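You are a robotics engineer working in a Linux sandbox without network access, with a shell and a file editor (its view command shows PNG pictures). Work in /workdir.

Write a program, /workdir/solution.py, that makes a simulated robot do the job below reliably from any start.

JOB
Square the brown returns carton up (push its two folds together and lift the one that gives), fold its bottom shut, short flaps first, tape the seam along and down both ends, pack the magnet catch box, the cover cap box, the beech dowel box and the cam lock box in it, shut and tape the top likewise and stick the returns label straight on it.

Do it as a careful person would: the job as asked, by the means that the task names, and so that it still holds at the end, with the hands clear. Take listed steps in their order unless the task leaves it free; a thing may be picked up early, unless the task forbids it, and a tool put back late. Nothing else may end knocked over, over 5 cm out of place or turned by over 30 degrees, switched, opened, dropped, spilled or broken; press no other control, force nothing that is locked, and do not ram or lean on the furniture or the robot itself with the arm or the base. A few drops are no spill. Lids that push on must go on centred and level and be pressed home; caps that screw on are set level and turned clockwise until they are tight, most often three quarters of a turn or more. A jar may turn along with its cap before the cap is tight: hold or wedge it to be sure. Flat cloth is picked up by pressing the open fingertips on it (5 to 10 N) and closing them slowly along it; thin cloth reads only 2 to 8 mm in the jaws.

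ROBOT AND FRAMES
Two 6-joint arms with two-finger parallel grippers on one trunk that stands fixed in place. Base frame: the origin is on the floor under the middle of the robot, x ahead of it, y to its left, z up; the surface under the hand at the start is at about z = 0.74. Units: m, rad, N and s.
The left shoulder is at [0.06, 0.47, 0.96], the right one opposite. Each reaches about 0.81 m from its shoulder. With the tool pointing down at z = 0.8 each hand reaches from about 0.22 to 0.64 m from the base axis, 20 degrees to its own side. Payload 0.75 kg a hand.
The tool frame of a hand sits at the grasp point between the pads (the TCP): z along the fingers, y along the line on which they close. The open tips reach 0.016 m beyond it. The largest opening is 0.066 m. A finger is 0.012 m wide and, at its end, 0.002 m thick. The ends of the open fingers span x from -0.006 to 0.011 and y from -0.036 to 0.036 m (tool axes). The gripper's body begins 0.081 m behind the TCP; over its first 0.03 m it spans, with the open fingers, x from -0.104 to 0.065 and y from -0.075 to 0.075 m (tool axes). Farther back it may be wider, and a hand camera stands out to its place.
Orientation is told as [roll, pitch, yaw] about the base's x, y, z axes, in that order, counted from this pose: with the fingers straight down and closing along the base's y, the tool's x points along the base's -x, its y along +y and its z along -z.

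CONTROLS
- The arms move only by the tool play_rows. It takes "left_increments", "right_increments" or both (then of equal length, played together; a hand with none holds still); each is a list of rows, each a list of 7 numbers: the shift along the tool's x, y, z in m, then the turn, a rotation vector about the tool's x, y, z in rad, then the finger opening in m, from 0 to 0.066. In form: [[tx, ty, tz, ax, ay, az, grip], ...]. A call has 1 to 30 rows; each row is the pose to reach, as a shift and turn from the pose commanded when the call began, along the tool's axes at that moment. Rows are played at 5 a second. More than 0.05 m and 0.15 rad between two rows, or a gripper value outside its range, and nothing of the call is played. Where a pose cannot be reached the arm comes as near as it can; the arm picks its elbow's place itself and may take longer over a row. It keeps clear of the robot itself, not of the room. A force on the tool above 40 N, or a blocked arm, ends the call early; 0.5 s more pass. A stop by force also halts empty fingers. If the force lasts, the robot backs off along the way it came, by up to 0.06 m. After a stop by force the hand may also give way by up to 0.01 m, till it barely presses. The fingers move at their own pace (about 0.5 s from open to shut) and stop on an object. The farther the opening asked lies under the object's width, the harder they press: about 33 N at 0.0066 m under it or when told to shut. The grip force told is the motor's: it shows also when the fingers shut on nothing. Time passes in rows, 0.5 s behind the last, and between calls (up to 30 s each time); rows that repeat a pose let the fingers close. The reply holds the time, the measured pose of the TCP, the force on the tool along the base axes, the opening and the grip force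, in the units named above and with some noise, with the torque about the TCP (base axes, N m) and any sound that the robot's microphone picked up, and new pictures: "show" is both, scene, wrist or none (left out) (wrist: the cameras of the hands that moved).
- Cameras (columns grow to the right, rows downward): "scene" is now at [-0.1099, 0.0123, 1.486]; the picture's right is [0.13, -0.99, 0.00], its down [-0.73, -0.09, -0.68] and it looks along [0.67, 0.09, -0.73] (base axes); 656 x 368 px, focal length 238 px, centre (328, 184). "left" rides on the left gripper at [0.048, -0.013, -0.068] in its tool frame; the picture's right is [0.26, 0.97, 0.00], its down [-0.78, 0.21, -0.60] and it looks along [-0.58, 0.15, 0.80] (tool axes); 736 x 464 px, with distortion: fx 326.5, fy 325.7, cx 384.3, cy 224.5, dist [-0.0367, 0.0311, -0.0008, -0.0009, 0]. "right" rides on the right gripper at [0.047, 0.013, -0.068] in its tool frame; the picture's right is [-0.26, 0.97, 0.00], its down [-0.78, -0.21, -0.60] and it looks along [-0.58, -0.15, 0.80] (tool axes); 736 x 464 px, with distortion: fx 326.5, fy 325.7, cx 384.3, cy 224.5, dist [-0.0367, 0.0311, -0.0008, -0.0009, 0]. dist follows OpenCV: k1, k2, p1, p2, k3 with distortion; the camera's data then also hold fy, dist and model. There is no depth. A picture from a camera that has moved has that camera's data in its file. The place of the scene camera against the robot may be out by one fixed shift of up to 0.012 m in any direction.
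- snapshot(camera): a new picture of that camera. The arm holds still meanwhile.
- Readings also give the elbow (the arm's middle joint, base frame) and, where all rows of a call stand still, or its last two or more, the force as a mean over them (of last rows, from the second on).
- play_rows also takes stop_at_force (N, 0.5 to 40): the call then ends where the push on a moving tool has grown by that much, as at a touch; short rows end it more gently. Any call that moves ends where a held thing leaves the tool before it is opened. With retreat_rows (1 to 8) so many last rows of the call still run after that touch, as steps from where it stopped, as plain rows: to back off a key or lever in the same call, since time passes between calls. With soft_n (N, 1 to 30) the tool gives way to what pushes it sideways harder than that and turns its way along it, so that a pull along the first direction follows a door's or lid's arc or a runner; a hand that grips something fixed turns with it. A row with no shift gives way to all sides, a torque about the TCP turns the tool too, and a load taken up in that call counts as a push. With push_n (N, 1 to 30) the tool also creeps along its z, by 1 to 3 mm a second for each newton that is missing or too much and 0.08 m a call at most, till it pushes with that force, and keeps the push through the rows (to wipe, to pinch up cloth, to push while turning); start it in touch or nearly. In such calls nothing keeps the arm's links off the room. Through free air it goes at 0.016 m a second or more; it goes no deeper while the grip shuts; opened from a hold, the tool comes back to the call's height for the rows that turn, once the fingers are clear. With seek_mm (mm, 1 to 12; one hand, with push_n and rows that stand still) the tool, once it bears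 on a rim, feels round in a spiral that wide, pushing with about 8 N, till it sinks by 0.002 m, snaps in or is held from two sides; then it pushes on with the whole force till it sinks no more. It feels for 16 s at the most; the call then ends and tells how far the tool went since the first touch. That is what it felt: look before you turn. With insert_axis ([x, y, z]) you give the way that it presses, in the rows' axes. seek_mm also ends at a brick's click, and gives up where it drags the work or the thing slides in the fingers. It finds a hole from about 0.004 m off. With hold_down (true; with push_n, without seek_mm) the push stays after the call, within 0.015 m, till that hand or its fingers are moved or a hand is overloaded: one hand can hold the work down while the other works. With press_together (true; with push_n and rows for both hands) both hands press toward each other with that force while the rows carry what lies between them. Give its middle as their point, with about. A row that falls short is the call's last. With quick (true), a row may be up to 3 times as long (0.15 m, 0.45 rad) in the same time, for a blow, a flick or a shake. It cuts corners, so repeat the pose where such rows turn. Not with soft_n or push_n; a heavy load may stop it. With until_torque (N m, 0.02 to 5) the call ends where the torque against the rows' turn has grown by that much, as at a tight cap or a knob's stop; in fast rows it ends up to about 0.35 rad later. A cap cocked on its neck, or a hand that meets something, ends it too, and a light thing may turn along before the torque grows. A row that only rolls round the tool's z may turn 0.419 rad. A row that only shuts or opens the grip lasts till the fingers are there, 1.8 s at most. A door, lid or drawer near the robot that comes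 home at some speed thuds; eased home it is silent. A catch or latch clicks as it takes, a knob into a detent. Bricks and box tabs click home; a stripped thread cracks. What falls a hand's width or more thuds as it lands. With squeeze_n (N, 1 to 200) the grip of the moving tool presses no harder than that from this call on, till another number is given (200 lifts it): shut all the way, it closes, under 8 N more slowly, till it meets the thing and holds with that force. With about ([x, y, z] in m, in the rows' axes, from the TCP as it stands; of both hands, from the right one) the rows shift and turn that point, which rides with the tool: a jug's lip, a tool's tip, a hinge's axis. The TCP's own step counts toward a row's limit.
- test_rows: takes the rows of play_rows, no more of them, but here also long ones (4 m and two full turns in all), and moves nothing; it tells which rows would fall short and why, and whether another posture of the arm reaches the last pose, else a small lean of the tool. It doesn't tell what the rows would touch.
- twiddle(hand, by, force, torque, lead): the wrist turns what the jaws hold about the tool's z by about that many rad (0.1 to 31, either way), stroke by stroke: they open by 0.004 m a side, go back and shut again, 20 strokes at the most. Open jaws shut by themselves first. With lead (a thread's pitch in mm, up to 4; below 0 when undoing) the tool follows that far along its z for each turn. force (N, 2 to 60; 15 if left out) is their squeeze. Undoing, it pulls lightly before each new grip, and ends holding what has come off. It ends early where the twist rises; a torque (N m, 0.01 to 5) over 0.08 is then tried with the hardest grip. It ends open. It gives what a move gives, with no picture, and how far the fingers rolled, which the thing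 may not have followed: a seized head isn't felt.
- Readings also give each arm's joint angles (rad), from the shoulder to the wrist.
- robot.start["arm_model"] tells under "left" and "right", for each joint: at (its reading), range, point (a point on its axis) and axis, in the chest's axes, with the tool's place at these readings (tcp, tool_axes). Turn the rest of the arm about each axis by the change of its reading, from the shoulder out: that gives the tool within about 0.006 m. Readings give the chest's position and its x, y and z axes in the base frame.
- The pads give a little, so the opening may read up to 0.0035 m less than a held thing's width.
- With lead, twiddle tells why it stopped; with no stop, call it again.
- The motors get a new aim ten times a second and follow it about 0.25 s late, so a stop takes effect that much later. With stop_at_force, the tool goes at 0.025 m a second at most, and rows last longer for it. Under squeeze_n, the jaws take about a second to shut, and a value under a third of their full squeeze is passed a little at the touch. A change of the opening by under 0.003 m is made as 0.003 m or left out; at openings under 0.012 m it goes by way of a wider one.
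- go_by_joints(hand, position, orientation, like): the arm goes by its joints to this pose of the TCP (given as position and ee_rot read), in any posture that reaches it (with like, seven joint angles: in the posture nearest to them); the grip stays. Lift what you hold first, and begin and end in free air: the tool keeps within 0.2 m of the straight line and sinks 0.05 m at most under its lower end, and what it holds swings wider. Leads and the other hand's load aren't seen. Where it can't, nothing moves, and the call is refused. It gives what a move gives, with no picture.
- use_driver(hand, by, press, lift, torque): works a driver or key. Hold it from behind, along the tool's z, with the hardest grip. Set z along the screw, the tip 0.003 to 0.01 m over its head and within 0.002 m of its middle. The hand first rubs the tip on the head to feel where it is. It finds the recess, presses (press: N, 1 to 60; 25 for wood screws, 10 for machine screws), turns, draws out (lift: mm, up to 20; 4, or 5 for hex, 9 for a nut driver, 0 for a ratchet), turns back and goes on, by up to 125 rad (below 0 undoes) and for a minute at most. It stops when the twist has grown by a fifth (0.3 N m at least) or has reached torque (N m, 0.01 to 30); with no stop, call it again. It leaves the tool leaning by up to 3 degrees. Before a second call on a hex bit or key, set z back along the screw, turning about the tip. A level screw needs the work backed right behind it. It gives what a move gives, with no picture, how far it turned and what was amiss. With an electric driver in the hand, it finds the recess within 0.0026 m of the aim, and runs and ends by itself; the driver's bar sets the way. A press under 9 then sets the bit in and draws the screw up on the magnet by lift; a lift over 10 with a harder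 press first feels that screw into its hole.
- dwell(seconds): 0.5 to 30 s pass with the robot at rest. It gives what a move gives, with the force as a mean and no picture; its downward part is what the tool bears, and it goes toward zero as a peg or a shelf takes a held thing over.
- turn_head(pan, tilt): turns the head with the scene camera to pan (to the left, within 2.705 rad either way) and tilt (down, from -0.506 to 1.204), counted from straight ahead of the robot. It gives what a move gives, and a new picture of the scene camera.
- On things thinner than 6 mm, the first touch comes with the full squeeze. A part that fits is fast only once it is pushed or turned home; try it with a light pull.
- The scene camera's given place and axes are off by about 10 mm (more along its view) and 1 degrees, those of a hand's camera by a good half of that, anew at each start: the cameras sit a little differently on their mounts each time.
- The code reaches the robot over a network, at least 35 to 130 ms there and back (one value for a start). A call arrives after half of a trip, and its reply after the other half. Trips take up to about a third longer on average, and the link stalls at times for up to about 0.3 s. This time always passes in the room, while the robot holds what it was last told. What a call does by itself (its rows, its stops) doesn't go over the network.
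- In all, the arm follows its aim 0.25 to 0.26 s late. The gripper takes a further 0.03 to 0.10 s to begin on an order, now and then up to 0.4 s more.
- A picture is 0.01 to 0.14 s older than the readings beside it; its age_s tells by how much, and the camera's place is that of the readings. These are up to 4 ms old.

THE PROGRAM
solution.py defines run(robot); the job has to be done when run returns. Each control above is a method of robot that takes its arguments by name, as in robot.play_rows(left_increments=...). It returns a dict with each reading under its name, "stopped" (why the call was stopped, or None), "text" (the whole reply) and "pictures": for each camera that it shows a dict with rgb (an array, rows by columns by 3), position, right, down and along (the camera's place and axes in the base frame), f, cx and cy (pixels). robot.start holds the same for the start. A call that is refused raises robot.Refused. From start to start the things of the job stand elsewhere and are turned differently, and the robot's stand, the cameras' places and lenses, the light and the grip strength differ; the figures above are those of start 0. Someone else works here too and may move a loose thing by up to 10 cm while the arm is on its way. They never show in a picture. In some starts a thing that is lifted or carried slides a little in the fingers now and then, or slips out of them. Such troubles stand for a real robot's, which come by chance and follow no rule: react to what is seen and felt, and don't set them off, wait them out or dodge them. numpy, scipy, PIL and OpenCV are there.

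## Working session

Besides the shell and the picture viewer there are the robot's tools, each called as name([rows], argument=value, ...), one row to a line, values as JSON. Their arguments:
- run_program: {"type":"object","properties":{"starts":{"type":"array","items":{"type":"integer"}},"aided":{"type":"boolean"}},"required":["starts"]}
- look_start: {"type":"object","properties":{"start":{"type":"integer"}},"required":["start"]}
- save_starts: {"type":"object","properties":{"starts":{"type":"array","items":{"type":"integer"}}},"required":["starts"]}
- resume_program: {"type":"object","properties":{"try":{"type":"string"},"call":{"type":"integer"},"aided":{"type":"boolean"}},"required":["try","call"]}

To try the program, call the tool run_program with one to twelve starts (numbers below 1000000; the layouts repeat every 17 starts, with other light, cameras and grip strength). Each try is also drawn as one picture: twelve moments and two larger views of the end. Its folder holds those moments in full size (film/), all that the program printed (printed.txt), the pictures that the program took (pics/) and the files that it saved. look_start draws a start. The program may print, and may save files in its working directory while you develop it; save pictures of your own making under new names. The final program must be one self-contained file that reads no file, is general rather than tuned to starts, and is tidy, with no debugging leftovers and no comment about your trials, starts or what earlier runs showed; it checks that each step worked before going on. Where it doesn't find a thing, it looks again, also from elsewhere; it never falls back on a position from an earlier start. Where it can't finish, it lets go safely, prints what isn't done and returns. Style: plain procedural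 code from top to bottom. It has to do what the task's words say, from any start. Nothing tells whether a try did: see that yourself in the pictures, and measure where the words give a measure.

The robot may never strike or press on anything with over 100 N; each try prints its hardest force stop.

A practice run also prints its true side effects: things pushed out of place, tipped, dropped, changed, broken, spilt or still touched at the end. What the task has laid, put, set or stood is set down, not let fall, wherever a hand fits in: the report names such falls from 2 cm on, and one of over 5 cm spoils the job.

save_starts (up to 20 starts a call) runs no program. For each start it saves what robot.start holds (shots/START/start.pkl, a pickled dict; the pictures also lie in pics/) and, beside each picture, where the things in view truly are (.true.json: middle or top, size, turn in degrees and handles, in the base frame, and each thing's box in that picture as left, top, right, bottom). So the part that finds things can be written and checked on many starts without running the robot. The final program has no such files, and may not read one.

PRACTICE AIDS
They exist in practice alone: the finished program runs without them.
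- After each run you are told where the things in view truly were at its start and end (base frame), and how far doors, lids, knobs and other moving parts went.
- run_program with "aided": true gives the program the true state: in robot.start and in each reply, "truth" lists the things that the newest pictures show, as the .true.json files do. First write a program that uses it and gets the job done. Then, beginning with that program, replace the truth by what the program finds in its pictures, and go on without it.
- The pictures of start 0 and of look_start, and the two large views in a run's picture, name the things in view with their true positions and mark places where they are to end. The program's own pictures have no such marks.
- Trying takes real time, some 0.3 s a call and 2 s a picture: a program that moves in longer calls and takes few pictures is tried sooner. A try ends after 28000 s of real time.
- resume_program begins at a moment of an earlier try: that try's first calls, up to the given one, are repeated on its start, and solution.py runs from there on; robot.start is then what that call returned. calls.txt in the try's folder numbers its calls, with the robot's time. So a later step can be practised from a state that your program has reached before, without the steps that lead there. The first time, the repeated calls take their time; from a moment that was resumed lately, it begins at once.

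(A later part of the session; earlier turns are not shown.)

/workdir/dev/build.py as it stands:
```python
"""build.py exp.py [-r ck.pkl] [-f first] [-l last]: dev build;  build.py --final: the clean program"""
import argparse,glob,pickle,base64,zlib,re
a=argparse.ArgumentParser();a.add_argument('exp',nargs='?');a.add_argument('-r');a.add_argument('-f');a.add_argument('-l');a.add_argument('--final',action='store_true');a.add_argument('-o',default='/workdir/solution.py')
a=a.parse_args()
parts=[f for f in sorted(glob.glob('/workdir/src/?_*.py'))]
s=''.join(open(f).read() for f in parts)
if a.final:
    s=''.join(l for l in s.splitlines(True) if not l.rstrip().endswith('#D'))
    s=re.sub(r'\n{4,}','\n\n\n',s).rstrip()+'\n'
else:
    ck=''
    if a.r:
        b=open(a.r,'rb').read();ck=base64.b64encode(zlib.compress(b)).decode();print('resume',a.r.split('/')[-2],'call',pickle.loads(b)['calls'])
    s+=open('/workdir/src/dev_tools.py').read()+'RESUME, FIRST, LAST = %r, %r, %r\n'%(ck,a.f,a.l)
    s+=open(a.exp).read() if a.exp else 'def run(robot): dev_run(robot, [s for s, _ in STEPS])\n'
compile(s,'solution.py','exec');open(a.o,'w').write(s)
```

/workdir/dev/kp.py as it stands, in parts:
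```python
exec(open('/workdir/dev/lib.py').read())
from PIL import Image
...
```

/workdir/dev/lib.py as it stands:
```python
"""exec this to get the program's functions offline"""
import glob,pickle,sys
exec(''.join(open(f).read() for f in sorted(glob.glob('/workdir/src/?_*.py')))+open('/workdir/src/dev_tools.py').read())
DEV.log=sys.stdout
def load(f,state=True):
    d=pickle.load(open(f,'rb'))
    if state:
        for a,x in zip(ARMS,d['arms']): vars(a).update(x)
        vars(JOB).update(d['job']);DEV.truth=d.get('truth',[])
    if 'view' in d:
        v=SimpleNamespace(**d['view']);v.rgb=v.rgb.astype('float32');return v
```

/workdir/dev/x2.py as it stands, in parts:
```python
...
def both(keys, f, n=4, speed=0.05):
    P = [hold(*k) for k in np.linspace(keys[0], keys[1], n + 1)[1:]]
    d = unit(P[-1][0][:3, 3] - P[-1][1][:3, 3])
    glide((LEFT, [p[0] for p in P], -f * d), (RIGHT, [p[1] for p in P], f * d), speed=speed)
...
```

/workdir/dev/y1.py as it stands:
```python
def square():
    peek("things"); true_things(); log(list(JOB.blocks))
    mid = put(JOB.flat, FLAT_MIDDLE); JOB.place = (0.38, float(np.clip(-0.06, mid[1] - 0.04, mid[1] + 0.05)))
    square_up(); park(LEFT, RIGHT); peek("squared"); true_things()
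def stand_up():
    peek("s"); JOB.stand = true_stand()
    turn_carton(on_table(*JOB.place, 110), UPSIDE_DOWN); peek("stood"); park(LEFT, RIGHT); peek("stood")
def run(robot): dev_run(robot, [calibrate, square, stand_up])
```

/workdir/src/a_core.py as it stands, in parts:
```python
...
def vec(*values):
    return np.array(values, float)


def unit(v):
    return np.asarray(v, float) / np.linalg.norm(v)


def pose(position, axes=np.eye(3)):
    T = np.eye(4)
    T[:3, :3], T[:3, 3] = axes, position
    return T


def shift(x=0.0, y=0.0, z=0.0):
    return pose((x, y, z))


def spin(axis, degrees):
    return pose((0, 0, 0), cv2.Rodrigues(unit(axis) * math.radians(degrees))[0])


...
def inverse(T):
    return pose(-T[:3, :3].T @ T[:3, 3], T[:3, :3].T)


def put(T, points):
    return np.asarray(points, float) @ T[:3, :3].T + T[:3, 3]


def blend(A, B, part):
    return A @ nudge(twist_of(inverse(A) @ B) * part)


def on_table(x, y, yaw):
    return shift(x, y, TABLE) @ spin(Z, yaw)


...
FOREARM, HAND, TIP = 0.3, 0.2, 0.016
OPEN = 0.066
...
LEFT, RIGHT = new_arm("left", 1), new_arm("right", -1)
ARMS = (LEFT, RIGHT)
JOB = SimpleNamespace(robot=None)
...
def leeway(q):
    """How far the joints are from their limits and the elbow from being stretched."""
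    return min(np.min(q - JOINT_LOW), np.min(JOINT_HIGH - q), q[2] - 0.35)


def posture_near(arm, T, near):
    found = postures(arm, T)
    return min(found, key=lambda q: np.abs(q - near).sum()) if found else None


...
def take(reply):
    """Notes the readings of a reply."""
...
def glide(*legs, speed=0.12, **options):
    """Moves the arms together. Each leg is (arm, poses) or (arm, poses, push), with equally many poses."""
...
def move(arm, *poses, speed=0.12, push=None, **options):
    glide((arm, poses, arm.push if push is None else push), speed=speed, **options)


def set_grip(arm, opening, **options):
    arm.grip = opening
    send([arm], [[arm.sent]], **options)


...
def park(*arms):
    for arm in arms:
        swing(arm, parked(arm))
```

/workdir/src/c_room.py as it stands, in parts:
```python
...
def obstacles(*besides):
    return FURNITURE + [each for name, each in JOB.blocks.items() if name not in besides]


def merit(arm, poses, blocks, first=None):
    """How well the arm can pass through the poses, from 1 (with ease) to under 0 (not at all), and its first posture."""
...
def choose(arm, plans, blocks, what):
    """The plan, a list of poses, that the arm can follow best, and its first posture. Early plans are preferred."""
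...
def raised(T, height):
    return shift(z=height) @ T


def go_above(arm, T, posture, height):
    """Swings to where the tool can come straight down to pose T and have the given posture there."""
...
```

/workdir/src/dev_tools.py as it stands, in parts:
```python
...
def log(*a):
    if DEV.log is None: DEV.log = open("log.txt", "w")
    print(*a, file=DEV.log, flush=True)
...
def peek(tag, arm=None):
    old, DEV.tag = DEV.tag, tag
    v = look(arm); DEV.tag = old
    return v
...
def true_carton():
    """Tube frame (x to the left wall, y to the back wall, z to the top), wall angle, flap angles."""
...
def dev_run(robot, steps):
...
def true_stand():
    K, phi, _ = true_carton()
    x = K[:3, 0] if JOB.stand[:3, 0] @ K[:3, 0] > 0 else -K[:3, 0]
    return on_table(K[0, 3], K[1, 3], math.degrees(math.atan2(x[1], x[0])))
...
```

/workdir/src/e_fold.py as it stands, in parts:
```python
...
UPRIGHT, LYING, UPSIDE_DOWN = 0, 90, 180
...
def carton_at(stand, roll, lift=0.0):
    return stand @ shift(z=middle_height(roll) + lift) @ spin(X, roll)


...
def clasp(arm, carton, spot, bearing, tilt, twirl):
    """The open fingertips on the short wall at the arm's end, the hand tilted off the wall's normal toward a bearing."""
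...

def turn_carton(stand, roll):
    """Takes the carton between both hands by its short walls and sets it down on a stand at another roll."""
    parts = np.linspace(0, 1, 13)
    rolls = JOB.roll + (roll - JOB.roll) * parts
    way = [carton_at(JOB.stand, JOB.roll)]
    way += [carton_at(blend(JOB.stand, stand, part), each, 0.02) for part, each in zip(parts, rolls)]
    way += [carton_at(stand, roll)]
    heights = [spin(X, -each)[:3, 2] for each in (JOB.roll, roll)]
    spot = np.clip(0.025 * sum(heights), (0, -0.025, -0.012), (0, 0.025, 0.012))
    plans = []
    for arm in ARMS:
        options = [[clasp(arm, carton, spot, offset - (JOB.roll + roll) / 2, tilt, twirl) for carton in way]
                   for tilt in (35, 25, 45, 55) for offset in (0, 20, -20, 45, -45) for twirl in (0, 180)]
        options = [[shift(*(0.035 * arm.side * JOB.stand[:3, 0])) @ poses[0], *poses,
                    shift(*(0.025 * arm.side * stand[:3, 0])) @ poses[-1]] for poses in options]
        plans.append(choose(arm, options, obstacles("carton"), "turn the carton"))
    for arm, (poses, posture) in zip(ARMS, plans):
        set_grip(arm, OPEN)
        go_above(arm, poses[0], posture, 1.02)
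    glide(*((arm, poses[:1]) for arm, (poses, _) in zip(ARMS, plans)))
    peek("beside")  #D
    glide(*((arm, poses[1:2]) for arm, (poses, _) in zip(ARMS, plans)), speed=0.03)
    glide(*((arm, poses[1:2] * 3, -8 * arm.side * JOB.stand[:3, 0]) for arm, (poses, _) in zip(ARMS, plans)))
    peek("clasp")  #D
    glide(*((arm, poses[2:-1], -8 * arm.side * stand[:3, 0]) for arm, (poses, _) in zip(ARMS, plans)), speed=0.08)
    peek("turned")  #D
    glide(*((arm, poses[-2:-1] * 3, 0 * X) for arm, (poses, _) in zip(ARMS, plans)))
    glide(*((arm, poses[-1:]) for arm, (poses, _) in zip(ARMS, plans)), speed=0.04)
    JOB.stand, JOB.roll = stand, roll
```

```bash
cd /workdir && grep -E "^  v|choose|==" runs/033_start3/log.txt | cut -c1-140; dev/lg 033 stand_up 130 | grep -E "^    " ; python3 dev/mont.py runs/033_start3/v*{beside,clasp,turned}.pkl -c 2 -s 2.2 -k 170 50 490 250
```

```text
== square call 47 t=0 real 0
  v001s_things t=0 K[0.410 -0.070 0.746] x[0.00 1.00 0.00] z[1.00 -0.00 -0.00] phi=2.0 
  v002s_phi105 t=79 K[0.382 -0.065 0.849] x[-0.15 0.95 0.29] z[0.99 0.15 0.00] phi=106.6 
  v003s_over t=81 K[0.385 -0.082 0.888] x[-0.12 0.73 0.67] z[0.99 0.17 0.00] phi=135.0 
  v004s_phi137 t=87 K[0.386 -0.083 0.889] x[-0.12 0.72 0.69] z[0.99 0.17 0.00] phi=135.0 
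  v005s_phi105 t=90 K[0.383 -0.060 0.843] x[-0.15 0.96 0.24] z[0.99 0.15 0.00] phi=106.2 
  v006s_phi90 t=91 K[0.383 -0.062 0.821] x[-0.15 0.99 0.03] z[0.99 0.15 -0.00] phi=90.6 
  v007s_squared t=98 K[0.383 -0.063 0.818] x[-0.15 0.99 0.00] z[0.99 0.15 0.00] phi=88.5 
== stand_up call 74 t=98 real 90
  v008s_s t=98 K[0.383 -0.063 0.818] x[-0.15 0.99 0.00] z[0.99 0.15 0.00] phi=88.5 
   choose left turn the carton 0.92
   choose right turn the carton 0.97
  v009s_beside t=107 K[0.383 -0.063 0.818] x[-0.15 0.99 0.00] z[0.99 0.15 -0.00] phi=88.5 
  v010s_clasp t=110 K[0.384 -0.061 0.818] x[-0.16 0.99 0.00] z[0.99 0.16 -0.00] phi=89.2 
  v011s_turned t=116 K[0.364 -0.062 0.802] x[-0.17 0.98 -0.00] z[0.98 0.17 0.00] phi=51.2 bt=3
  v012s_stood t=119 K[0.364 -0.063 0.801] x[-0.17 0.99 0.00] z[0.99 0.17 -0.00] phi=49.4 bt=2
  v013s_stood t=125 K[0.362 -0.053 0.808] x[-0.17 0.99 0.00] z[0.99 0.17 -0.00] phi=59.3 bt=2
== end call 92 t=125 real 139
    76 l p[0.269 0.422 1.058] e[-1.2 2.1 -2.2] r[0.3 0.3 0.3] f[4 0 2] w66.0 q[0.2 -0.7 2.2 0.1 1.3 -0.2]
    77 l p[0.350 0.082 1.013] e[0.4 1.5 -0.1] r[0.4 -0.5 -0.1] f[0 -2 4] w66.0 q[0.9 -0.1 2.2 -0.2 -0.2 -0.6]
    78 r p[0.268 -0.422 1.057] e[-1.6 -2.2 -3.0] r[-0.3 0.7 -0.3] f[5 1 3] w66.0 q[0.2 -0.7 2.2 0.1 1.3 -0.2]
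    79 r p[0.392 -0.211 1.015] e[-0.5 0.2 -0.7] r[-0.2 -0.1 0.2] f[0 -1 3] w66.0 q[0.3 -0.1 2.4 1.9 0.9 -0.3]
    80 l p[0.349 0.081 0.845] e[-0.5 0.0 -0.1] r[0.1 -0.4 0.1] f[-4 4 4] w66.0 q[0.9 0.4 2.4 -0.0 -0.8 -0.9]
    80 r p[0.396 -0.208 0.847] e[3.6 2.9 2.9] r[0.0 -0.4 -0.1] f[-3 -1 6] w66.0 q[0.3 0.5 2.4 2.2 1.2 -1.0]
    82 l p[0.354 0.047 0.844] e[-0.1 1.0 -0.2] r[0.3 0.0 0.1] f[-3 7 3] w66.0 q[1.0 0.5 2.2 0.0 -0.7 -0.9]
    82 r p[0.390 -0.175 0.845] e[2.6 1.4 0.6] r[-0.0 -0.4 0.0] f[-4 -3 4] w66.0 q[0.4 0.5 2.4 2.4 1.2 -1.0]
    83 l p[0.355 0.046 0.845] e[1.1 0.1 0.5] r[0.3 -0.1 0.2] f[-4 14 4] w66.0 q[1.0 0.5 2.2 0.0 -0.7 -0.9]
    83 r p[0.391 -0.175 0.845] e[4.1 1.5 0.7] r[0.0 -0.4 -0.5] f[-2 -9 4] w66.0 q[0.4 0.5 2.4 2.4 1.2 -1.0]
    85 l p[0.367 0.051 0.885] e[0.8 -3.6 5.9] r[-0.8 -1.1 -0.1] f[2 -2 2] w66.0 q[0.6 0.5 1.9 -1.5 -1.0 1.7]
    85 r p[0.434 -0.148 0.883] e[-8.5 9.5 3.5] r[0.5 -0.5 1.5] f[0 -2 4] w66.0 q[0.3 0.8 1.3 1.0 1.5 1.5]
    87 l p[0.367 0.055 0.881] e[1.1 0.8 1.4] r[-0.3 -0.5 -0.1] f[0 -1 2] w66.0 q[0.6 0.5 1.9 -1.5 -1.0 1.7]
    87 r p[0.440 -0.156 0.877] e[-2.5 1.1 -2.4] r[-0.1 -0.3 0.5] f[-8 -2 2] w66.0 q[0.3 0.8 1.3 1.0 1.5 1.5]
    88 l p[0.356 0.079 0.878] e[-1.1 0.7 -1.0] r[0.4 -0.2 -0.3] f[6 -4 -5] w66.0 q[0.6 0.5 2.0 -1.5 -1.0 1.6]
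    88 r p[0.450 -0.182 0.879] e[-0.5 -1.0 -0.1] r[-0.2 -0.5 0.4] f[-9 -2 1] w66.0 q[0.3 0.8 1.3 0.9 1.6 1.5]
    90 l p[0.267 0.420 1.053] e[-2.8 -0.0 -7.3] r[0.0 1.0 -0.3] f[1 -1 -4] w66.0 q[0.2 -0.7 2.2 0.1 1.3 -0.2]
    91 r p[0.270 -0.421 1.058] e[0.3 -0.9 -1.8] r[-0.1 0.2 0.2] f[4 1 4] w66.0 q[0.2 -0.7 2.2 0.1 1.3 -0.2]
```

View /workdir/dev/v.png

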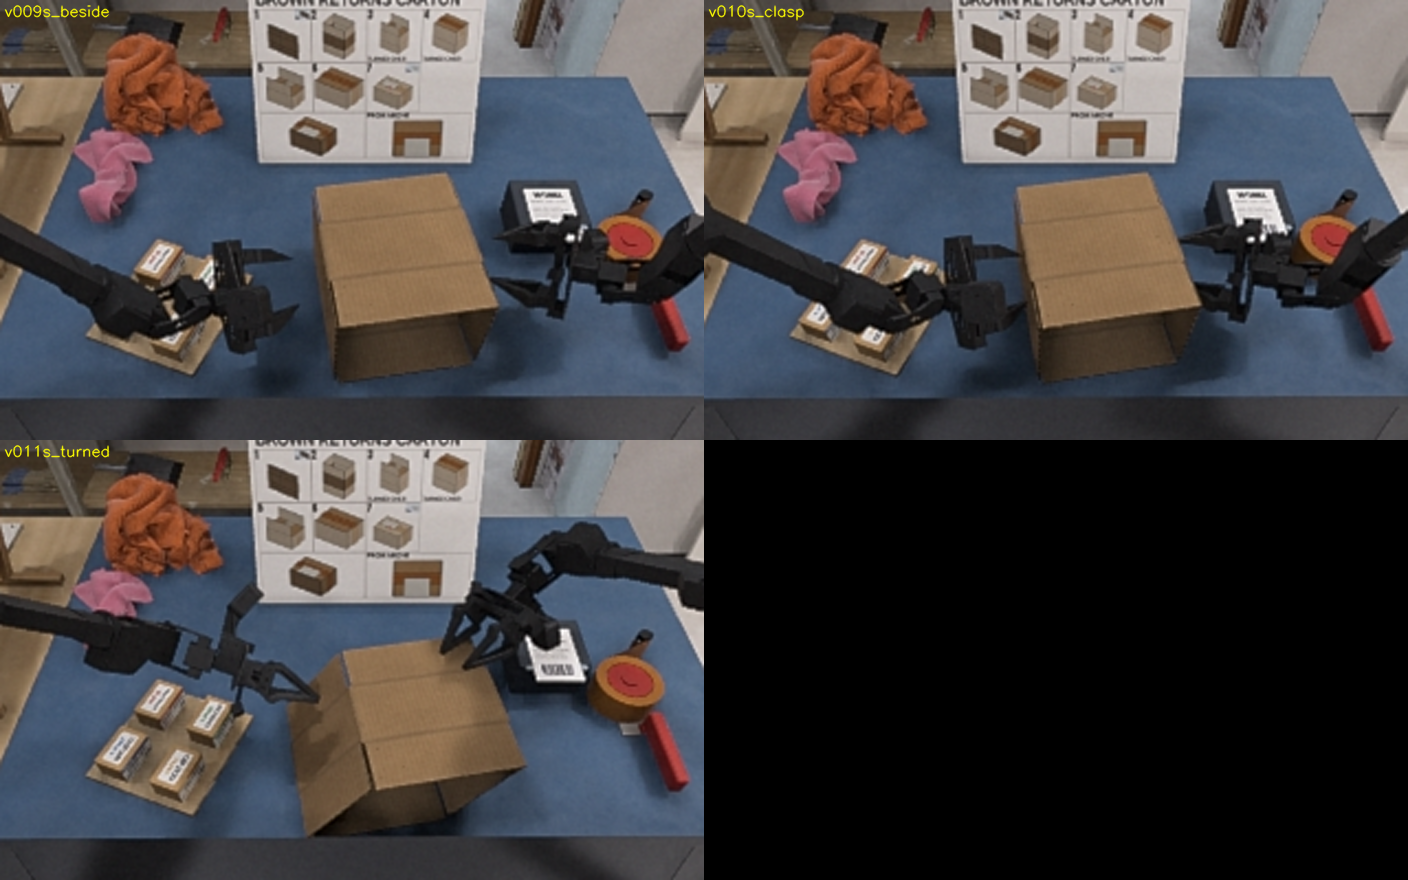

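```bash
cd /workdir; ls runs | tail -2; ls runs/033_start3/film; cat runs/033_start3/calls.txt | tail -14 | cut -c1-120
```

```text
032_start3
033_start3
00_58s.png
01_58s.png
02_69s.png
03_79s.png
04_87s.png
05_90s.png
06_98s.png
07_98s.png
08_107s.png
09_117s.png
10_119s.png
11_125s.png
79 105.0 s go_by_joints
80 107.2 s play_rows
81 107.2 s snapshot
82 109.0 s play_rows
83 110.2 s play_rows
84 110.3 s snapshot
85 116.5 s play_rows
86 116.6 s snapshot
87 117.8 s play_rows
88 119.2 s play_rows
89 119.2 s snapshot
90 122.6 s go_by_joints
91 125.1 s go_by_joints
92 125.1 s snapshot
```

```bash
cd /workdir && python3 - <<'E'
exec(open('dev/lib.py').read())
load('runs/033_start3/v010s_clasp.pkl')
K=true_carton()[0]
print(K.round(2))
for a in ARMS:
    T=inverse(K)@a.pose
    print(a.name, put(T,[(0,0.034,TIP),(0,-0.034,TIP)]).round(4), T[:3,2].round(2), T[:3,0].round(2))
E
python3 dev/mont.py runs/033_start3/film/0[89]*.png runs/033_start3/film/10*.png -c 2 -s 1
```

```text
[[-0.16  0.    0.99  0.38]
 [ 0.99 -0.    0.16 -0.06]
 [ 0.    1.   -0.    0.82]
 [ 0.    0.    0.    1.  ]]
left [[ 0.1104  0.0506  0.0134]
 [ 0.111   0.0024 -0.0346]] [-0.82 -0.41  0.4 ] [ 0.57 -0.58  0.59]
right [[-0.1136  0.058   0.0034]
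 [-0.1132 -0.0038 -0.0249]] [ 0.81 -0.24  0.54] [ 0.59  0.34 -0.73]
```

```bash
cd /workdir && python3 - <<'E'
s=open('src/e_fold.py').read()
s=s.replace("""    glide(*((arm, poses[2:-1], -8 * arm.side * stand[:3, 0]) for arm, (poses, _) in zip(ARMS, plans)), speed=0.08)
""","""    for k in (2, 3, 5, 7, 9, 11, 13):  #D
        glide(*((arm, poses[k:k + 1 + (k > 2)], -8 * arm.side * stand[:3, 0]) for arm, (poses, _) in zip(ARMS, plans)), speed=0.05); peek("t%d" % k)  #D
    glide(*((arm, poses[15:-1], -8 * arm.side * stand[:3, 0]) for arm, (poses, _) in zip(ARMS, plans)), speed=0.08)
""")
open('src/e_fold.py','w').write(s)
E
python3 dev/build.py dev/y1.py -r runs/033_start3/ck_stand_up.pkl
```

```text
resume 033_start3 call 74
```

resume_program(try="033_start3", call=74, aided=true)

```text
start 3: the program ran to its end; ended at 133 s after 32 calls; force stops 0; side effects: none; picture: runs/034_start3/film.png
truly, at the start (base frame, m): brown returns carton middle [0.41, 0.005, 0.742], turned -90.0 degrees; magnet catch box middle [0.447, 0.315, 0.767], turned 159.0 degrees; brown returns carton inside top [0.365, 0.005, 0.818], turned -90.0 degrees; cover cap box middle [0.35, 0.353, 0.767], turned 159.0 degrees; beech dowel box middle [0.412, 0.225, 0.767], turned 159.0 degrees; cam lock box middle [0.315, 0.263, 0.767], turned 159.0 degrees; returns label middle [0.514, -0.335, 0.815], turned -90.0 degrees; returns board middle [0.381, 0.289, 0.744], turned 159.0 degrees; brown returns carton back bottom flap middle [0.321, -0.145, 0.751], turned to 0.0 degrees (shut 90.0, open 0.0); brown returns carton front bottom flap middle [0.321, 0.005, 0.742], turned to 0.0 degrees (shut 90.0, open 0.0); brown returns carton back wall middle [0.41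, -0.145, 0.751], turned to 178.0 degrees (shut 90.0, open 0.0); brown returns carton left bottom flap middle [0.325, 0.035, 0.748], turned to 0.0 degrees (shut 90.0, open 0.0); brown returns carton left wall middle [0.41, 0.035, 0.748], turned to 2.0 degrees (shut 90.0, open 0.0); brown returns carton back top flap middle [0.499, -0.145, 0.751], turned to 0.0 degrees (shut 90.0, open 0.0); brown returns carton front top flap middle [0.499, 0.005, 0.742], turned to 0.0 degrees (shut 90.0, open 0.0); brown returns carton left top flap middle [0.495, 0.035, 0.748], turned to 0.0 degrees (shut 90.0, open 0.0)
truly, at the end (base frame, m): brown returns carton middle [0.36, -0.005, 0.742], turned -69.0 degrees; magnet catch box middle [0.447, 0.315, 0.767], turned 159.0 degrees; cover cap box middle [0.35, 0.353, 0.767], turned 159.0 degrees; beech dowel box middle [0.412, 0.225, 0.767], turned 159.0 degrees; cam lock box middle [0.315, 0.263, 0.767], turned 159.0 degrees; returns label middle [0.514, -0.335, 0.815], turned -90.0 degrees; red tape gun middle [0.439, -0.47, 0.769], turned 0.0 degrees; returns board middle [0.381, 0.289, 0.744], turned 159.0 degrees; brown returns carton right bottom flap middle [0.333, -0.17, 0.807], turned to 0.1 degrees (shut 90.0, open 0.0); brown returns carton back bottom flap middle [0.305, -0.107, 0.875], turned to 0.0 degrees (shut 90.0, open 0.0); label feeder middle [0.54, -0.335, 0.777], turned -90.0 degrees; brown returns carton right wall middle [0.412, -0.14, 0.807], turned to 59.4 degrees (shut 90.0, open 0.0); brown returns carton back wall middle [0.387, -0.076, 0.875], turned to 120.6 degrees (shut 90.0, open 0.0); brown returns carton left top flap middle [0.415, 0.09, 0.809], turned to 0.0 degrees (shut 90.0, open 0.0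)
truly, parts that move: brown returns carton back bottom flap turns from 90 (shut) to 0 (open) degrees: 0 at the start, 0 to 0 on the way, 0 at the end; brown returns carton front bottom flap turns from 90 (shut) to 0 (open) degrees: 0 at the start, 0 to 1.1 on the way, 1 at the end; brown returns carton back wall turns from 90 (shut) to 0 (open) degrees: 178 at the start, 45 to 178 on the way, 120.6 at the end; brown returns carton left bottom flap turns from 90 (shut) to 0 (open) degrees: 0 at the start, 0 to 0 on the way, 0 at the end; brown returns carton left wall turns from 90 (shut) to 0 (open) degrees: 2 at the start, 2 to 135 on the way, 59.4 at the end; brown returns carton back top flap turns from 90 (shut) to 0 (open) degrees: 0 at the start, 0 to 2.8 on the way, 1.6 at the end; brown returns carton front top flap turns from 90 (shut) to 0 (open) degrees: 0 at the start, 0 to 1.1 on the way, 1.1 at the end; brown returns carton left top flap turns from 90 (shut) to 0 (open) degrees: 0 at the start, 0 to 0 on the way, 0 at the end
```

```bash
cd /workdir && dev/lg 034 stand_up 125 | sed -n '/clasp/,/turned/p' ; python3 dev/mont.py runs/034_start3/v*_t{2,3,5,7}.pkl -c 2 -s 2.2 -k 170 50 490 250
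```

```text
  v003s_clasp t=110 K[0.383 -0.061 0.818] x[-0.16 0.99 0.00] z[0.99 0.16 0.00] phi=89.3 
    85 l p[0.356 0.046 0.866] e[1.8 -0.3 0.8] r[0.2 -0.2 -0.0] f[3 1 -6] w66.0 q[1.0 0.4 2.2 0.0 -0.7 -0.9]
    85 r p[0.385 -0.175 0.863] e[-1.9 1.4 -0.9] r[-0.1 0.3 0.1] f[6 -6 -8] w66.0 q[0.4 0.4 2.4 2.3 1.1 -1.0]
  v004s_t2 t=111 K[0.379 -0.062 0.828] x[-0.14 0.99 -0.09] z[0.99 0.14 -0.01] phi=85.5 
    87 l p[0.356 0.044 0.902] e[-0.6 -3.1 4.4] r[-0.4 -0.8 -0.5] f[-1 3 -5] w66.0 q[0.9 0.3 2.2 -0.3 -0.4 -0.4]
    87 r p[0.392 -0.168 0.897] e[-4.7 6.1 -0.5] r[-0.0 -0.1 1.5] f[0 -2 -6] w66.0 q[0.4 0.3 2.3 2.0 0.9 -0.4]
  v005s_t3 t=114 K[0.381 -0.053 0.842] x[-0.28 0.93 -0.23] z[0.96 0.28 -0.00] phi=72.8 
    89 l p[0.358 0.043 0.926] e[-1.5 -4.8 5.2] r[-0.6 -0.3 -0.6] f[-0 0 -4] w66.0 q[0.8 0.2 2.1 -1.1 -0.3 0.6]
    89 r p[0.399 -0.164 0.921] e[-7.8 7.8 0.6] r[0.1 -0.0 1.4] f[-0 1 -4] w66.0 q[0.3 0.2 2.2 1.6 0.9 0.2]
  v006s_t5 t=115 K[0.375 -0.033 0.816] x[-0.29 0.96 -0.00] z[0.96 0.29 0.00] phi=74.5 
    91 l p[0.362 0.046 0.938] e[-1.0 -3.5 5.0] r[-0.2 -0.6 -0.6] f[-6 4 1] w66.0 q[0.8 0.2 2.0 -1.6 -0.5 1.3]
    91 r p[0.409 -0.160 0.933] e[-8.1 8.1 0.5] r[0.3 -0.1 1.5] f[-7 -1 1] w66.0 q[0.3 0.3 1.9 1.3 1.0 0.7]
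  v007s_t7 t=117 K[0.375 -0.033 0.816] x[-0.29 0.96 -0.00] z[0.96 0.29 0.00] phi=74.5 
    93 l p[0.364 0.048 0.938] e[-0.9 -3.1 4.7] r[-0.2 -0.6 -0.4] f[-7 5 0] w66.0 q[0.7 0.3 2.0 -1.7 -0.7 1.6]
    93 r p[0.418 -0.158 0.936] e[-8.6 6.7 2.6] r[0.0 0.1 1.5] f[-8 -1 -0] w66.0 q[0.3 0.4 1.7 1.1 1.2 1.1]
  v008s_t9 t=119 K[0.375 -0.033 0.816] x[-0.29 0.96 -0.00] z[0.96 0.29 0.00] phi=74.5 
    95 l p[0.368 0.049 0.927] e[1.4 -4.3 5.2] r[-0.5 -0.5 -0.1] f[-6 4 2] w66.0 q[0.6 0.3 1.9 -1.6 -0.8 1.7]
    95 r p[0.429 -0.153 0.924] e[-6.6 7.6 1.8] r[0.2 -0.2 1.2] f[-8 -3 2] w66.0 q[0.3 0.6 1.5 1.0 1.4 1.3]
  v009s_t11 t=121 K[0.375 -0.033 0.816] x[-0.29 0.96 -0.00] z[0.96 0.29 0.00] phi=74.5 
    97 l p[0.370 0.050 0.911] e[4.4 -4.2 11.6] r[-1.0 -1.1 0.3] f[-5 5 5] w65.6 q[0.6 0.4 1.9 -1.5 -1.0 1.8]
    97 r p[0.437 -0.149 0.907] e[-5.4 8.2 7.5] r[0.8 -1.0 1.3] f[-8 -7 7] w65.6 q[0.3 0.7 1.3 1.0 1.6 1.6]
  v010s_t13 t=123 K[0.378 -0.037 0.815] x[-0.29 0.96 0.00] z[0.96 0.29 -0.01] phi=71.2 
    99 l p[0.368 0.053 0.887] e[2.1 -1.8 7.4] r[-0.5 -0.8 -0.0] f[2 1 4] w66.0 q[0.6 0.5 1.9 -1.5 -1.0 1.7]
    99 r p[0.445 -0.152 0.902] e[2.3 4.7 22.7] r[2.4 -2.6 0.6] f[3 -8 20] w64.8 q[0.3 0.7 1.3 1.0 1.6 1.5]
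  v011s_turned t=124 K[0.379 -0.040 0.816] x[-0.32 0.95 0.00] z[0.95 0.32 -0.05] phi=68.7 bt=3
```

View /workdir/dev/v.png

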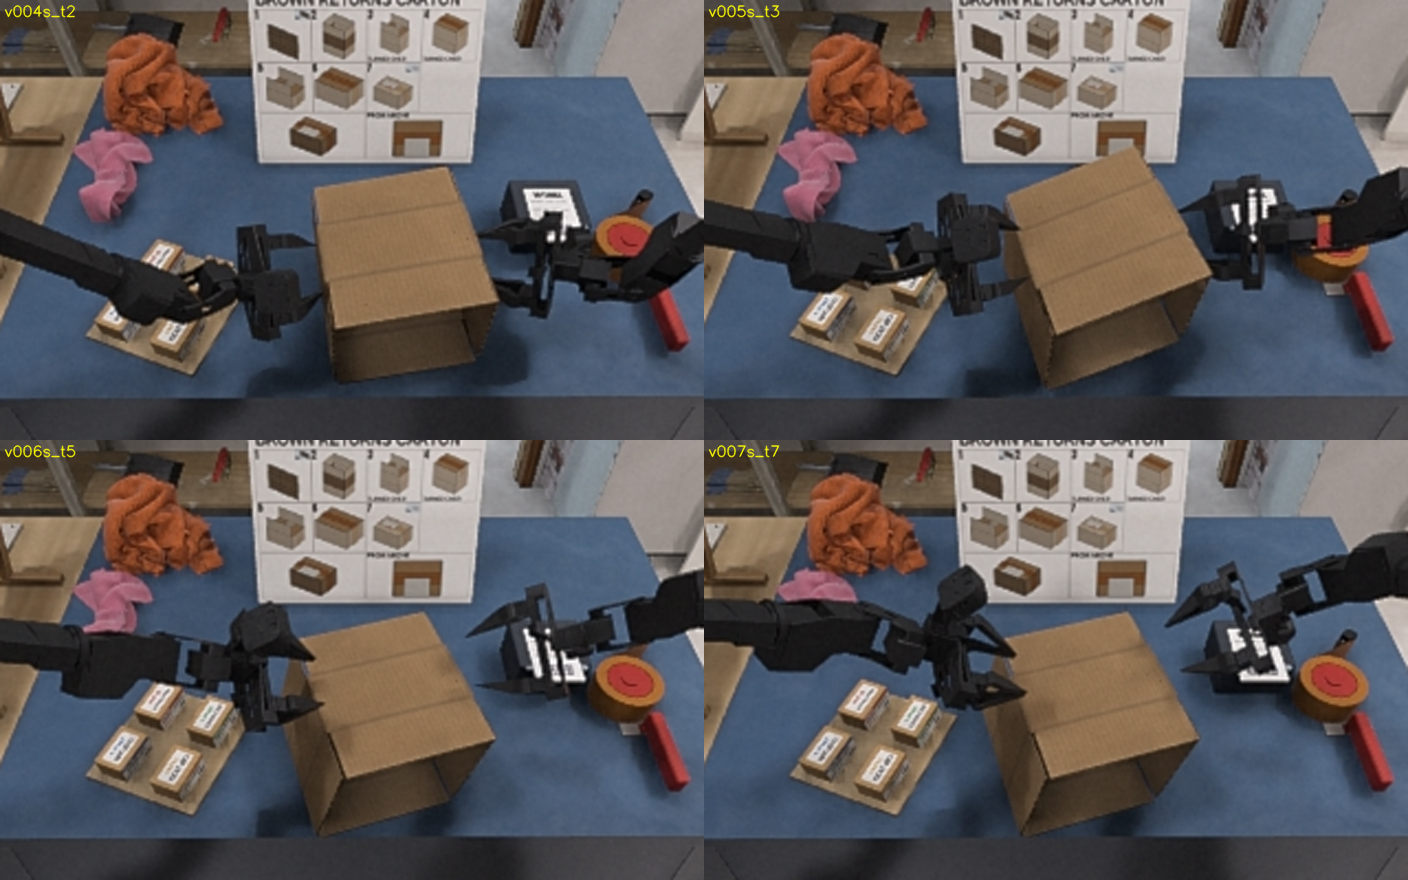

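```bash
cd /workdir && cat > dev/y2.py <<'E'
def trial(tilt, twirl, f):
    peek("s"); JOB.stand = true_stand(); C = carton_at(JOB.stand, 90); n = JOB.stand[:3, 0]
    P = [clasp(arm, C, vec(0, 0.02, 0), -90, tilt, twirl) for arm in ARMS]
    off = [shift(*(0.025 * arm.side * n)) @ T for arm, T in zip(ARMS, P)]
    for arm, T, O in zip(ARMS, P, off):
        s, q = merit(arm, [O, T, raised(T, 0.03)], obstacles()); log(arm.name, round(s, 2))
        set_grip(arm, OPEN); go_above(arm, O, q, 1.0)
    glide(*((a, [T]) for a, T in zip(ARMS, off)))
    glide(*((a, [T]) for a, T in zip(ARMS, P)), speed=0.03)
    glide(*((a, [T] * 3, -f * a.side * n) for a, T in zip(ARMS, P))); peek("c%d_%d_%d" % (tilt, twirl, f))
    glide(*((a, [raised(T, 0.025)]) for a, T in zip(ARMS, P)), speed=0.03); peek("up")
    take(JOB.robot.dwell(seconds=2)); peek("up2")
    glide(*((a, [T]) for a, T in zip(ARMS, P)), speed=0.03)
    glide(*((a, [T] * 3, 0 * n) for a, T in zip(ARMS, P)))
    glide(*((a, [T]) for a, T in zip(ARMS, off)), speed=0.04)
    glide(*((a, [raised(T, 0.14)]) for a, T in zip(ARMS, off)))
def stand_up():
    for p in [(5, 180, 8), (35, 180, 14), (35, 0, 8), (35, 180, 8), (15, 180, 8)]: trial(*p)
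def run(robot): dev_run(robot, [calibrate, stand_up])
E
python3 dev/build.py dev/y2.py -r runs/033_start3/ck_stand_up.pkl
```

```text
resume 033_start3 call 74
```

resume_program(try="033_start3", call=74, aided=true)

```text
start 3: the program ran to its end; ended at 206 s after 85 calls; force stops 0; side effects: none; picture: runs/035_start3/film.png
truly, at the start (base frame, m): brown returns carton middle [0.41, 0.005, 0.742], turned -90.0 degrees; magnet catch box middle [0.447, 0.315, 0.767], turned 159.0 degrees; brown returns carton inside top [0.365, 0.005, 0.818], turned -90.0 degrees; cover cap box middle [0.35, 0.353, 0.767], turned 159.0 degrees; beech dowel box middle [0.412, 0.225, 0.767], turned 159.0 degrees; cam lock box middle [0.315, 0.263, 0.767], turned 159.0 degrees; returns label middle [0.514, -0.335, 0.815], turned -90.0 degrees; returns board middle [0.381, 0.289, 0.744], turned 159.0 degrees; brown returns carton back bottom flap middle [0.321, -0.145, 0.751], turned to 0.0 degrees (shut 90.0, open 0.0); brown returns carton front bottom flap middle [0.321, 0.005, 0.742], turned to 0.0 degrees (shut 90.0, open 0.0); brown returns carton back wall middle [0.41, -0.145, 0.751], turned to 178.0 degrees (shut 90.0, open 0.0); brown returns carton left bottom flap middle [0.325, 0.035, 0.748], turned to 0.0 degrees (shut 90.0, open 0.0); brown returns carton left wall middle [0.41, 0.035, 0.748], turned to 2.0 degrees (shut 90.0, open 0.0); brown returns carton back top flap middle [0.499, -0.145, 0.751], turned to 0.0 degrees (shut 90.0, open 0.0); brown returns carton front top flap middle [0.499, 0.005, 0.742], turned to 0.0 degrees (shut 90.0, open 0.0); brown returns carton left top flap middle [0.495, 0.035, 0.748], turned to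 0.0 degrees (shut 90.0, open 0.0)
truly, at the end (base frame, m): brown returns carton middle [0.38, 0.009, 0.742], turned -83.0 degrees; magnet catch box middle [0.447, 0.315, 0.767], turned 159.0 degrees; brown returns carton inside top [0.336, 0.003, 0.818], turned -83.0 degrees; cover cap box middle [0.35, 0.353, 0.767], turned 159.0 degrees; beech dowel box middle [0.412, 0.225, 0.767], turned 159.0 degrees; cam lock box middle [0.315, 0.263, 0.767], turned 159.0 degrees; returns label middle [0.514, -0.335, 0.815], turned -90.0 degrees; brown returns carton back wall middle [0.392, -0.087, 0.861], turned to 129.8 degrees (shut 90.0, open 0.0); brown returns carton left wall middle [0.373, 0.067, 0.803], turned to 50.2 degrees (shut 90.0, open 0.0); brown returns carton back top flap middle [0.48, -0.076, 0.861], turned to 0.0 degrees (shut 90.0, open 0.0); brown returns carton back bottom flap middle [0.304, -0.098, 0.861], turned to 0.0 degrees (shut 90.0, open 0.0); brown returns carton left top flap middle [0.457, 0.077, 0.803], turned to 0.0 degrees (shut 90.0, open 0.0); brown returns carton left bottom flap middle [0.289, 0.056, 0.803], turned to 0.0 degrees (shut 90.0, open 0.0); brown returns carton right bottom flap middle [0.315, -0.155, 0.8], turned to 0.1 degrees (shut 90.0, open 0.0); brown returns carton front top flap middle [0.468, 0.02, 0.742], turned to 0.1 degrees (shut 90.0, open 0.0); brown returns carton front bottom flap middle [0.292, -0.002, 0.742], turned to 1.1 degrees (shut 90.0, open 0.0)
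truly, parts that move: brown returns carton back bottom flap turns from 90 (shut) to 0 (open) degrees: 0 at the start, 0 to 0 on the way, 0 at the end; brown returns carton front bottom flap turns from 90 (shut) to 0 (open) degrees: 0 at the start, 0 to 1.1 on the way, 1.1 at the end; brown returns carton back wall turns from 90 (shut) to 0 (open) degrees: 178 at the start, 91.5 to 178 on the way, 129.8 at the end; brown returns carton left bottom flap turns from 90 (shut) to 0 (open) degrees: 0 at the start, 0 to 0 on the way, 0 at the end; brown returns carton left wall turns from 90 (shut) to 0 (open) degrees: 2 at the start, 2 to 88.5 on the way, 50.2 at the end; brown returns carton back top flap turns from 90 (shut) to 0 (open) degrees: 0 at the start, 0 to 0 on the way, 0 at the end; brown returns carton front top flap turns from 90 (shut) to 0 (open) degrees: 0 at the start, 0 to 0.1 on the way, 0.1 at the end; brown returns carton left top flap turns from 90 (shut) to 0 (open) degrees: 0 at the start, 0 to 0 on the way, 0 at the end
```

```bash
cd /workdir && dev/lg 035 stand_up 105 | grep -B2 -E "^  v.*_(c|up )|^[a-zA-Z]" | grep -v -E "^--" | cut -c1-105 | sed 's/ w66.*//' | head -60; dev/lg 035 stand_up 105 | grep up2
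```

```text
== stand_up call 74 t=0 real 0
  v001s_s t=0 K[0.383 -0.063 0.818] x[-0.15 0.99 0.00] z[0.99 0.15 0.00] phi=88.5 
left -0.13
    76 l p[0.269 0.422 1.058] e[-1.2 2.1 -2.2] r[0.3 0.3 0.3] f[4 1 2]
    77 l p[0.363 0.070 0.999] e[-0.1 -0.2 0.3] r[0.5 -0.3 0.1] f[-6 5 2]
right 0.27
    82 l p[0.369 0.044 0.840] e[1.8 -0.9 0.8] r[-0.0 0.1 0.3] f[-4 13 4]
    82 r p[0.401 -0.171 0.837] e[1.6 0.7 -1.9] r[-0.2 -0.5 -0.1] f[-0 -10 2]
  v002s_c5_180_8 t=110 K[0.384 -0.064 0.819] x[-0.15 0.99 0.00] z[0.99 0.15 0.00] phi=88.0 
    84 l p[0.366 0.044 0.862] e[-1.3 -1.8 -1.6] r[0.3 0.3 -0.2] f[2 5 -8]
    84 r p[0.398 -0.171 0.862] e[-1.2 0.9 -2.0] r[-0.5 0.1 0.3] f[7 -8 -6]
  v003s_up t=112 K[0.381 -0.063 0.842] x[-0.15 0.99 -0.01] z[0.99 0.15 -0.00] phi=85.5 
    91 r p[0.400 -0.199 0.979] e[-3.1 -2.9 -0.2] r[-0.2 -0.1 0.0] f[-1 1 -4]
  v005s_s t=120 K[0.384 -0.062 0.818] x[-0.14 0.99 0.00] z[0.99 0.14 0.00] phi=85.7 
left 1.0
    93 l p[0.365 0.071 0.978] e[1.5 1.2 -1.0] r[0.7 -0.1 -0.0] f[-2 2 -6]
    94 l p[0.364 0.074 0.989] e[-0.4 0.2 -1.8] r[0.3 0.2 -0.1] f[-1 2 -6]
right 1.0
    99 l p[0.365 0.039 0.845] e[-3.1 -9.6 5.2] r[-0.5 -0.6 -0.9] f[-4 6 1]
    99 r p[0.395 -0.161 0.843] e[-5.5 12.3 3.0] r[0.3 -0.3 1.1] f[-6 -4 2]
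  v006s_c35_180_14 t=130 K[0.385 -0.060 0.841] x[-0.15 0.96 -0.23] z[0.99 0.15 0.00] phi=62.1 
    101 l p[0.364 0.037 0.877] e[-4.1 -12.1 11.2] r[-1.4 -1.2 -1.5] f[1 -0 -4]
    101 r p[0.390 -0.160 0.867] e[-10.1 13.4 1.8] r[0.4 0.2 2.0] f[1 -0 -5]
  v007s_up t=132 K[0.383 -0.049 0.835] x[-0.15 0.97 -0.20] z[0.99 0.15 -0.00] phi=59.7 
    108 r p[0.403 -0.201 0.979] e[-1.2 -2.6 -0.9] r[-0.7 -0.3 0.1] f[1 1 -4]
  v009s_s t=140 K[0.384 -0.046 0.810] x[-0.14 0.99 0.00] z[0.99 0.14 -0.00] phi=61.7 
left 1.0
    110 l p[0.366 0.073 0.979] e[1.4 -0.4 -1.0] r[0.5 0.1 0.0] f[2 -1 -4]
    111 l p[0.364 0.091 0.989] e[-0.6 0.6 -1.8] r[0.4 -0.2 -0.3] f[7 -6 -2]
right 1.0
    116 l p[0.365 0.059 0.843] e[-3.2 -6.6 3.3] r[-0.3 -0.4 -0.4] f[-4 4 1]
    116 r p[0.398 -0.148 0.844] e[-2.3 9.3 4.3] r[0.4 -0.4 0.8] f[-5 -2 1]
  v010s_c35_0_8 t=153 K[0.388 -0.067 0.789] x[-0.14 0.99 -0.00] z[0.99 0.14 0.00] phi=37.7 
    118 l p[0.364 0.058 0.870] e[-4.6 -7.5 4.4] r[-0.5 -0.5 -1.1] f[-0 0 -4]
    118 r p[0.394 -0.148 0.867] e[-6.0 8.8 1.4] r[0.5 -0.2 1.6] f[0 1 -5]
  v011s_up t=155 K[0.387 -0.056 0.801] x[-0.14 0.99 -0.00] z[0.99 0.14 0.00] phi=49.9 
    125 r p[0.406 -0.184 0.977] e[1.5 -1.9 -2.8] r[-0.6 0.1 -0.2] f[-0 0 -4]
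  v013s_s t=164 K[0.386 -0.052 0.804] x[-0.14 0.99 -0.00] z[0.99 0.14 0.00] phi=53.4 
left 1.0
    127 l p[0.367 0.092 0.979] e[2.1 1.9 -0.7] r[0.1 -0.0 0.1] f[-0 -0 -5]
    128 l p[0.366 0.084 0.990] e[-1.1 -0.2 -0.9] r[0.3 -0.1 -0.4] f[-3 3 -3]
right 1.0
    133 l p[0.367 0.053 0.842] e[-3.2 -5.8 2.2] r[-0.3 -0.4 -0.6] f[-2 4 2]
    133 r p[0.399 -0.155 0.843] e[-2.9 8.6 3.3] r[0.2 -0.3 0.7] f[-6 -2 2]
  v014s_c35_180_8 t=176 K[0.389 -0.061 0.787] x[-0.13 0.99 -0.00] z[0.99 0.13 0.00] phi=35.1 
    135 l p[0.366 0.052 0.870] e[-4.6 -7.0 4.7] r[-0.4 -0.5 -1.0] f[-0 2 -5]
    135 r p[0.396 -0.155 0.867] e[-4.9 8.3 1.4] r[0.2 -0.2 1.3] f[1 0 -4]
  v015s_up t=178 K[0.388 -0.051 0.798] x[-0.13 0.99 0.00] z[0.99 0.13 -0.00] phi=46.8 
    142 r p[0.408 -0.190 0.978] e[2.5 -2.1 -1.9] r[-0.7 0.1 -0.1] f[1 0 -4]
  v017s_s t=186 K[0.387 -0.047 0.802] x[-0.13 0.99 -0.00] z[0.99 0.13 0.00] phi=51.0 
left 0.21
    144 l p[0.367 0.087 0.979] e[-0.5 3.1 -1.4] r[0.4 0.1 -0.1] f[3 -2 -4]
    145 l p[0.370 0.088 0.996] e[-0.4 0.1 0.1] r[0.2 -0.4 -0.3] f[1 -1 4]
right 0.98
    150 l p[0.371 0.056 0.842] e[-1.5 -6.3 2.5] r[-0.1 -0.4 -0.6] f[-5 4 3]
    150 r p[0.399 -0.149 0.842] e[-2.1 7.3 2.4] r[0.0 -0.4 0.6] f[-4 -2 4]
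  v018s_c15_180_8 t=195 K[0.387 -0.057 0.786] x[-0.14 0.99 0.01] z[0.99 0.14 -0.00] phi=33.8 
    152 l p[0.369 0.056 0.867] e[-3.4 -6.6 2.9] r[-0.4 -0.5 -1.1] f[5 -3 -6]
    152 r p[0.395 -0.149 0.863] e[-5.5 8.0 -1.5] r[-0.4 -0.0 1.2] f[6 2 -5]
  v019s_up t=197 K[0.386 -0.049 0.795] x[-0.13 0.99 0.00] z[0.99 0.13 0.00] phi=43.8 
  v004s_up2 t=114 K[0.381 -0.063 0.842] x[-0.15 0.99 -0.01] z[0.99 0.15 0.00] phi=85.4 
  v008s_up2 t=134 K[0.383 -0.049 0.835] x[-0.15 0.97 -0.20] z[0.99 0.15 -0.00] phi=59.7 
  v012s_up2 t=158 K[0.387 -0.055 0.801] x[-0.14 0.99 0.00] z[0.99 0.14 -0.00] phi=50.6 
  v016s_up2 t=180 K[0.387 -0.051 0.799] x[-0.13 0.99 -0.00] z[0.99 0.13 -0.00] phi=47.3 
  v020s_up2 t=200 K[0.386 -0.049 0.796] x[-0.13 0.99 -0.00] z[0.99 0.13 0.00] phi=43.9 
```

```bash
cd /workdir && python3 - <<'E'
s=open('src/e_fold.py').read()
i=s.index("def turn_carton")
s=s[:i]+'''def both(plans, part, squeeze=0.0, along=X, speed=0.08):
    """Takes both hands through a part of their plans, pressing toward each other."""
    glide(*((arm, plan[part], -squeeze * arm.side * along) for arm, plan in zip(ARMS, plans)), speed=speed)


def carry(way, grips, squeeze):
    """Takes the carton between both hands by its short walls, in one of the grips, through a list of poses."""
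    first, last = way[0][:3, 0], way[-1][:3, 0]
    plans = []
    for arm in ARMS:
        options = [[clasp(arm, carton, *grip) for carton in way] for grip in grips]
        options = [[pose(0.025 * arm.side * first) @ poses[0], *[poses[0]] * 3, *poses, *[poses[-1]] * 3,
                    pose(0.02 * arm.side * last) @ poses[-1], pose(0.025 * arm.side * last + 0.04 * Z) @ poses[-1]]
                   for poses in options]
        plan, posture = choose(arm, options, obstacles("carton"), "turn the carton")
        set_grip(arm, OPEN)
        go_above(arm, plan[0], posture, 1.0)
        plans.append(plan)
    both(plans, slice(0, 1), speed=0.12)
    both(plans, slice(1, 2), speed=0.03)
    both(plans, slice(2, 5), squeeze, first)
    peek("clasp")  #D
    both(plans, slice(5, -6), squeeze, last)
    peek("turned")  #D
    both(plans, slice(-6, -5), squeeze, last, 0.03)
    both(plans, slice(-5, -2))
    both(plans, slice(-2, None), speed=0.06)
    for arm in ARMS:
        withdraw(arm, 1.02)


def turn_carton(stand, roll):
    """Lifts the carton and sets it down on a stand after a quarter turn about its length."""
    parts = np.linspace(0, 1, 13)
    way = [carton_at(blend(JOB.stand, stand, part), JOB.roll + (roll - JOB.roll) * part, 0.015) for part in parts]
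    way = [carton_at(JOB.stand, JOB.roll), *way, carton_at(stand, roll)]
    up = sum(spin(X, -each)[:3, 2] for each in (JOB.roll, roll))
    carry(way, [(up * (0, 0.035, 0.005), offset - (JOB.roll + roll) / 2, 7, twirl)
                for offset in (45, -45, 30, -30, 0) for twirl in (180, 0)], 8)
    JOB.stand, JOB.roll = stand, roll


def swivel_carton(stand):
    """Slides the standing carton round on the table."""
    way = [carton_at(blend(JOB.stand, stand, part), JOB.roll) for part in np.linspace(0, 1, 9)]
    up = spin(X, -JOB.roll)[:3, 2]
    carry(way, [(0.03 * up, -JOB.roll, tilt, twirl) for tilt in (40, 50, 30) for twirl in (180, 0)], 3)
    JOB.stand = stand
'''
open('src/e_fold.py','w').write(s)
s=open('src/c_room.py').read()
s+='''

def withdraw(arm, height):
    """Lifts the tool to a height, and toward its shoulder where it would not reach otherwise."""
    inward = unit((arm.shoulder - arm.goal[:3, 3]) * (1, 1, 0))
    for back in (0.0, 0.02, 0.04, 0.07, 0.1):
        T = pose(back * inward + max(0.0, height - arm.goal[2, 3]) * Z) @ arm.goal
        q = posture_near(arm, T, arm.aim)
        if q is not None and leeway(q) > 0.05:
            return move(arm, T, speed=0.2)
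'''
open('src/c_room.py','w').write(s)
E
cat > dev/y3.py <<'E'
def stand_up():
    peek("s"); JOB.stand = true_stand()
    turn_carton(on_table(*JOB.place, 100), UPSIDE_DOWN); peek("stood")
def swivel():
    peek("s"); JOB.stand = true_stand()
    swivel_carton(on_table(*JOB.place, 135)); park(LEFT, RIGHT); peek("swivelled")
def run(robot): dev_run(robot, [calibrate, stand_up, swivel])
E
python3 dev/build.py dev/y3.py -r runs/033_start3/ck_stand_up.pkl
```

```text
resume 033_start3 call 74
```

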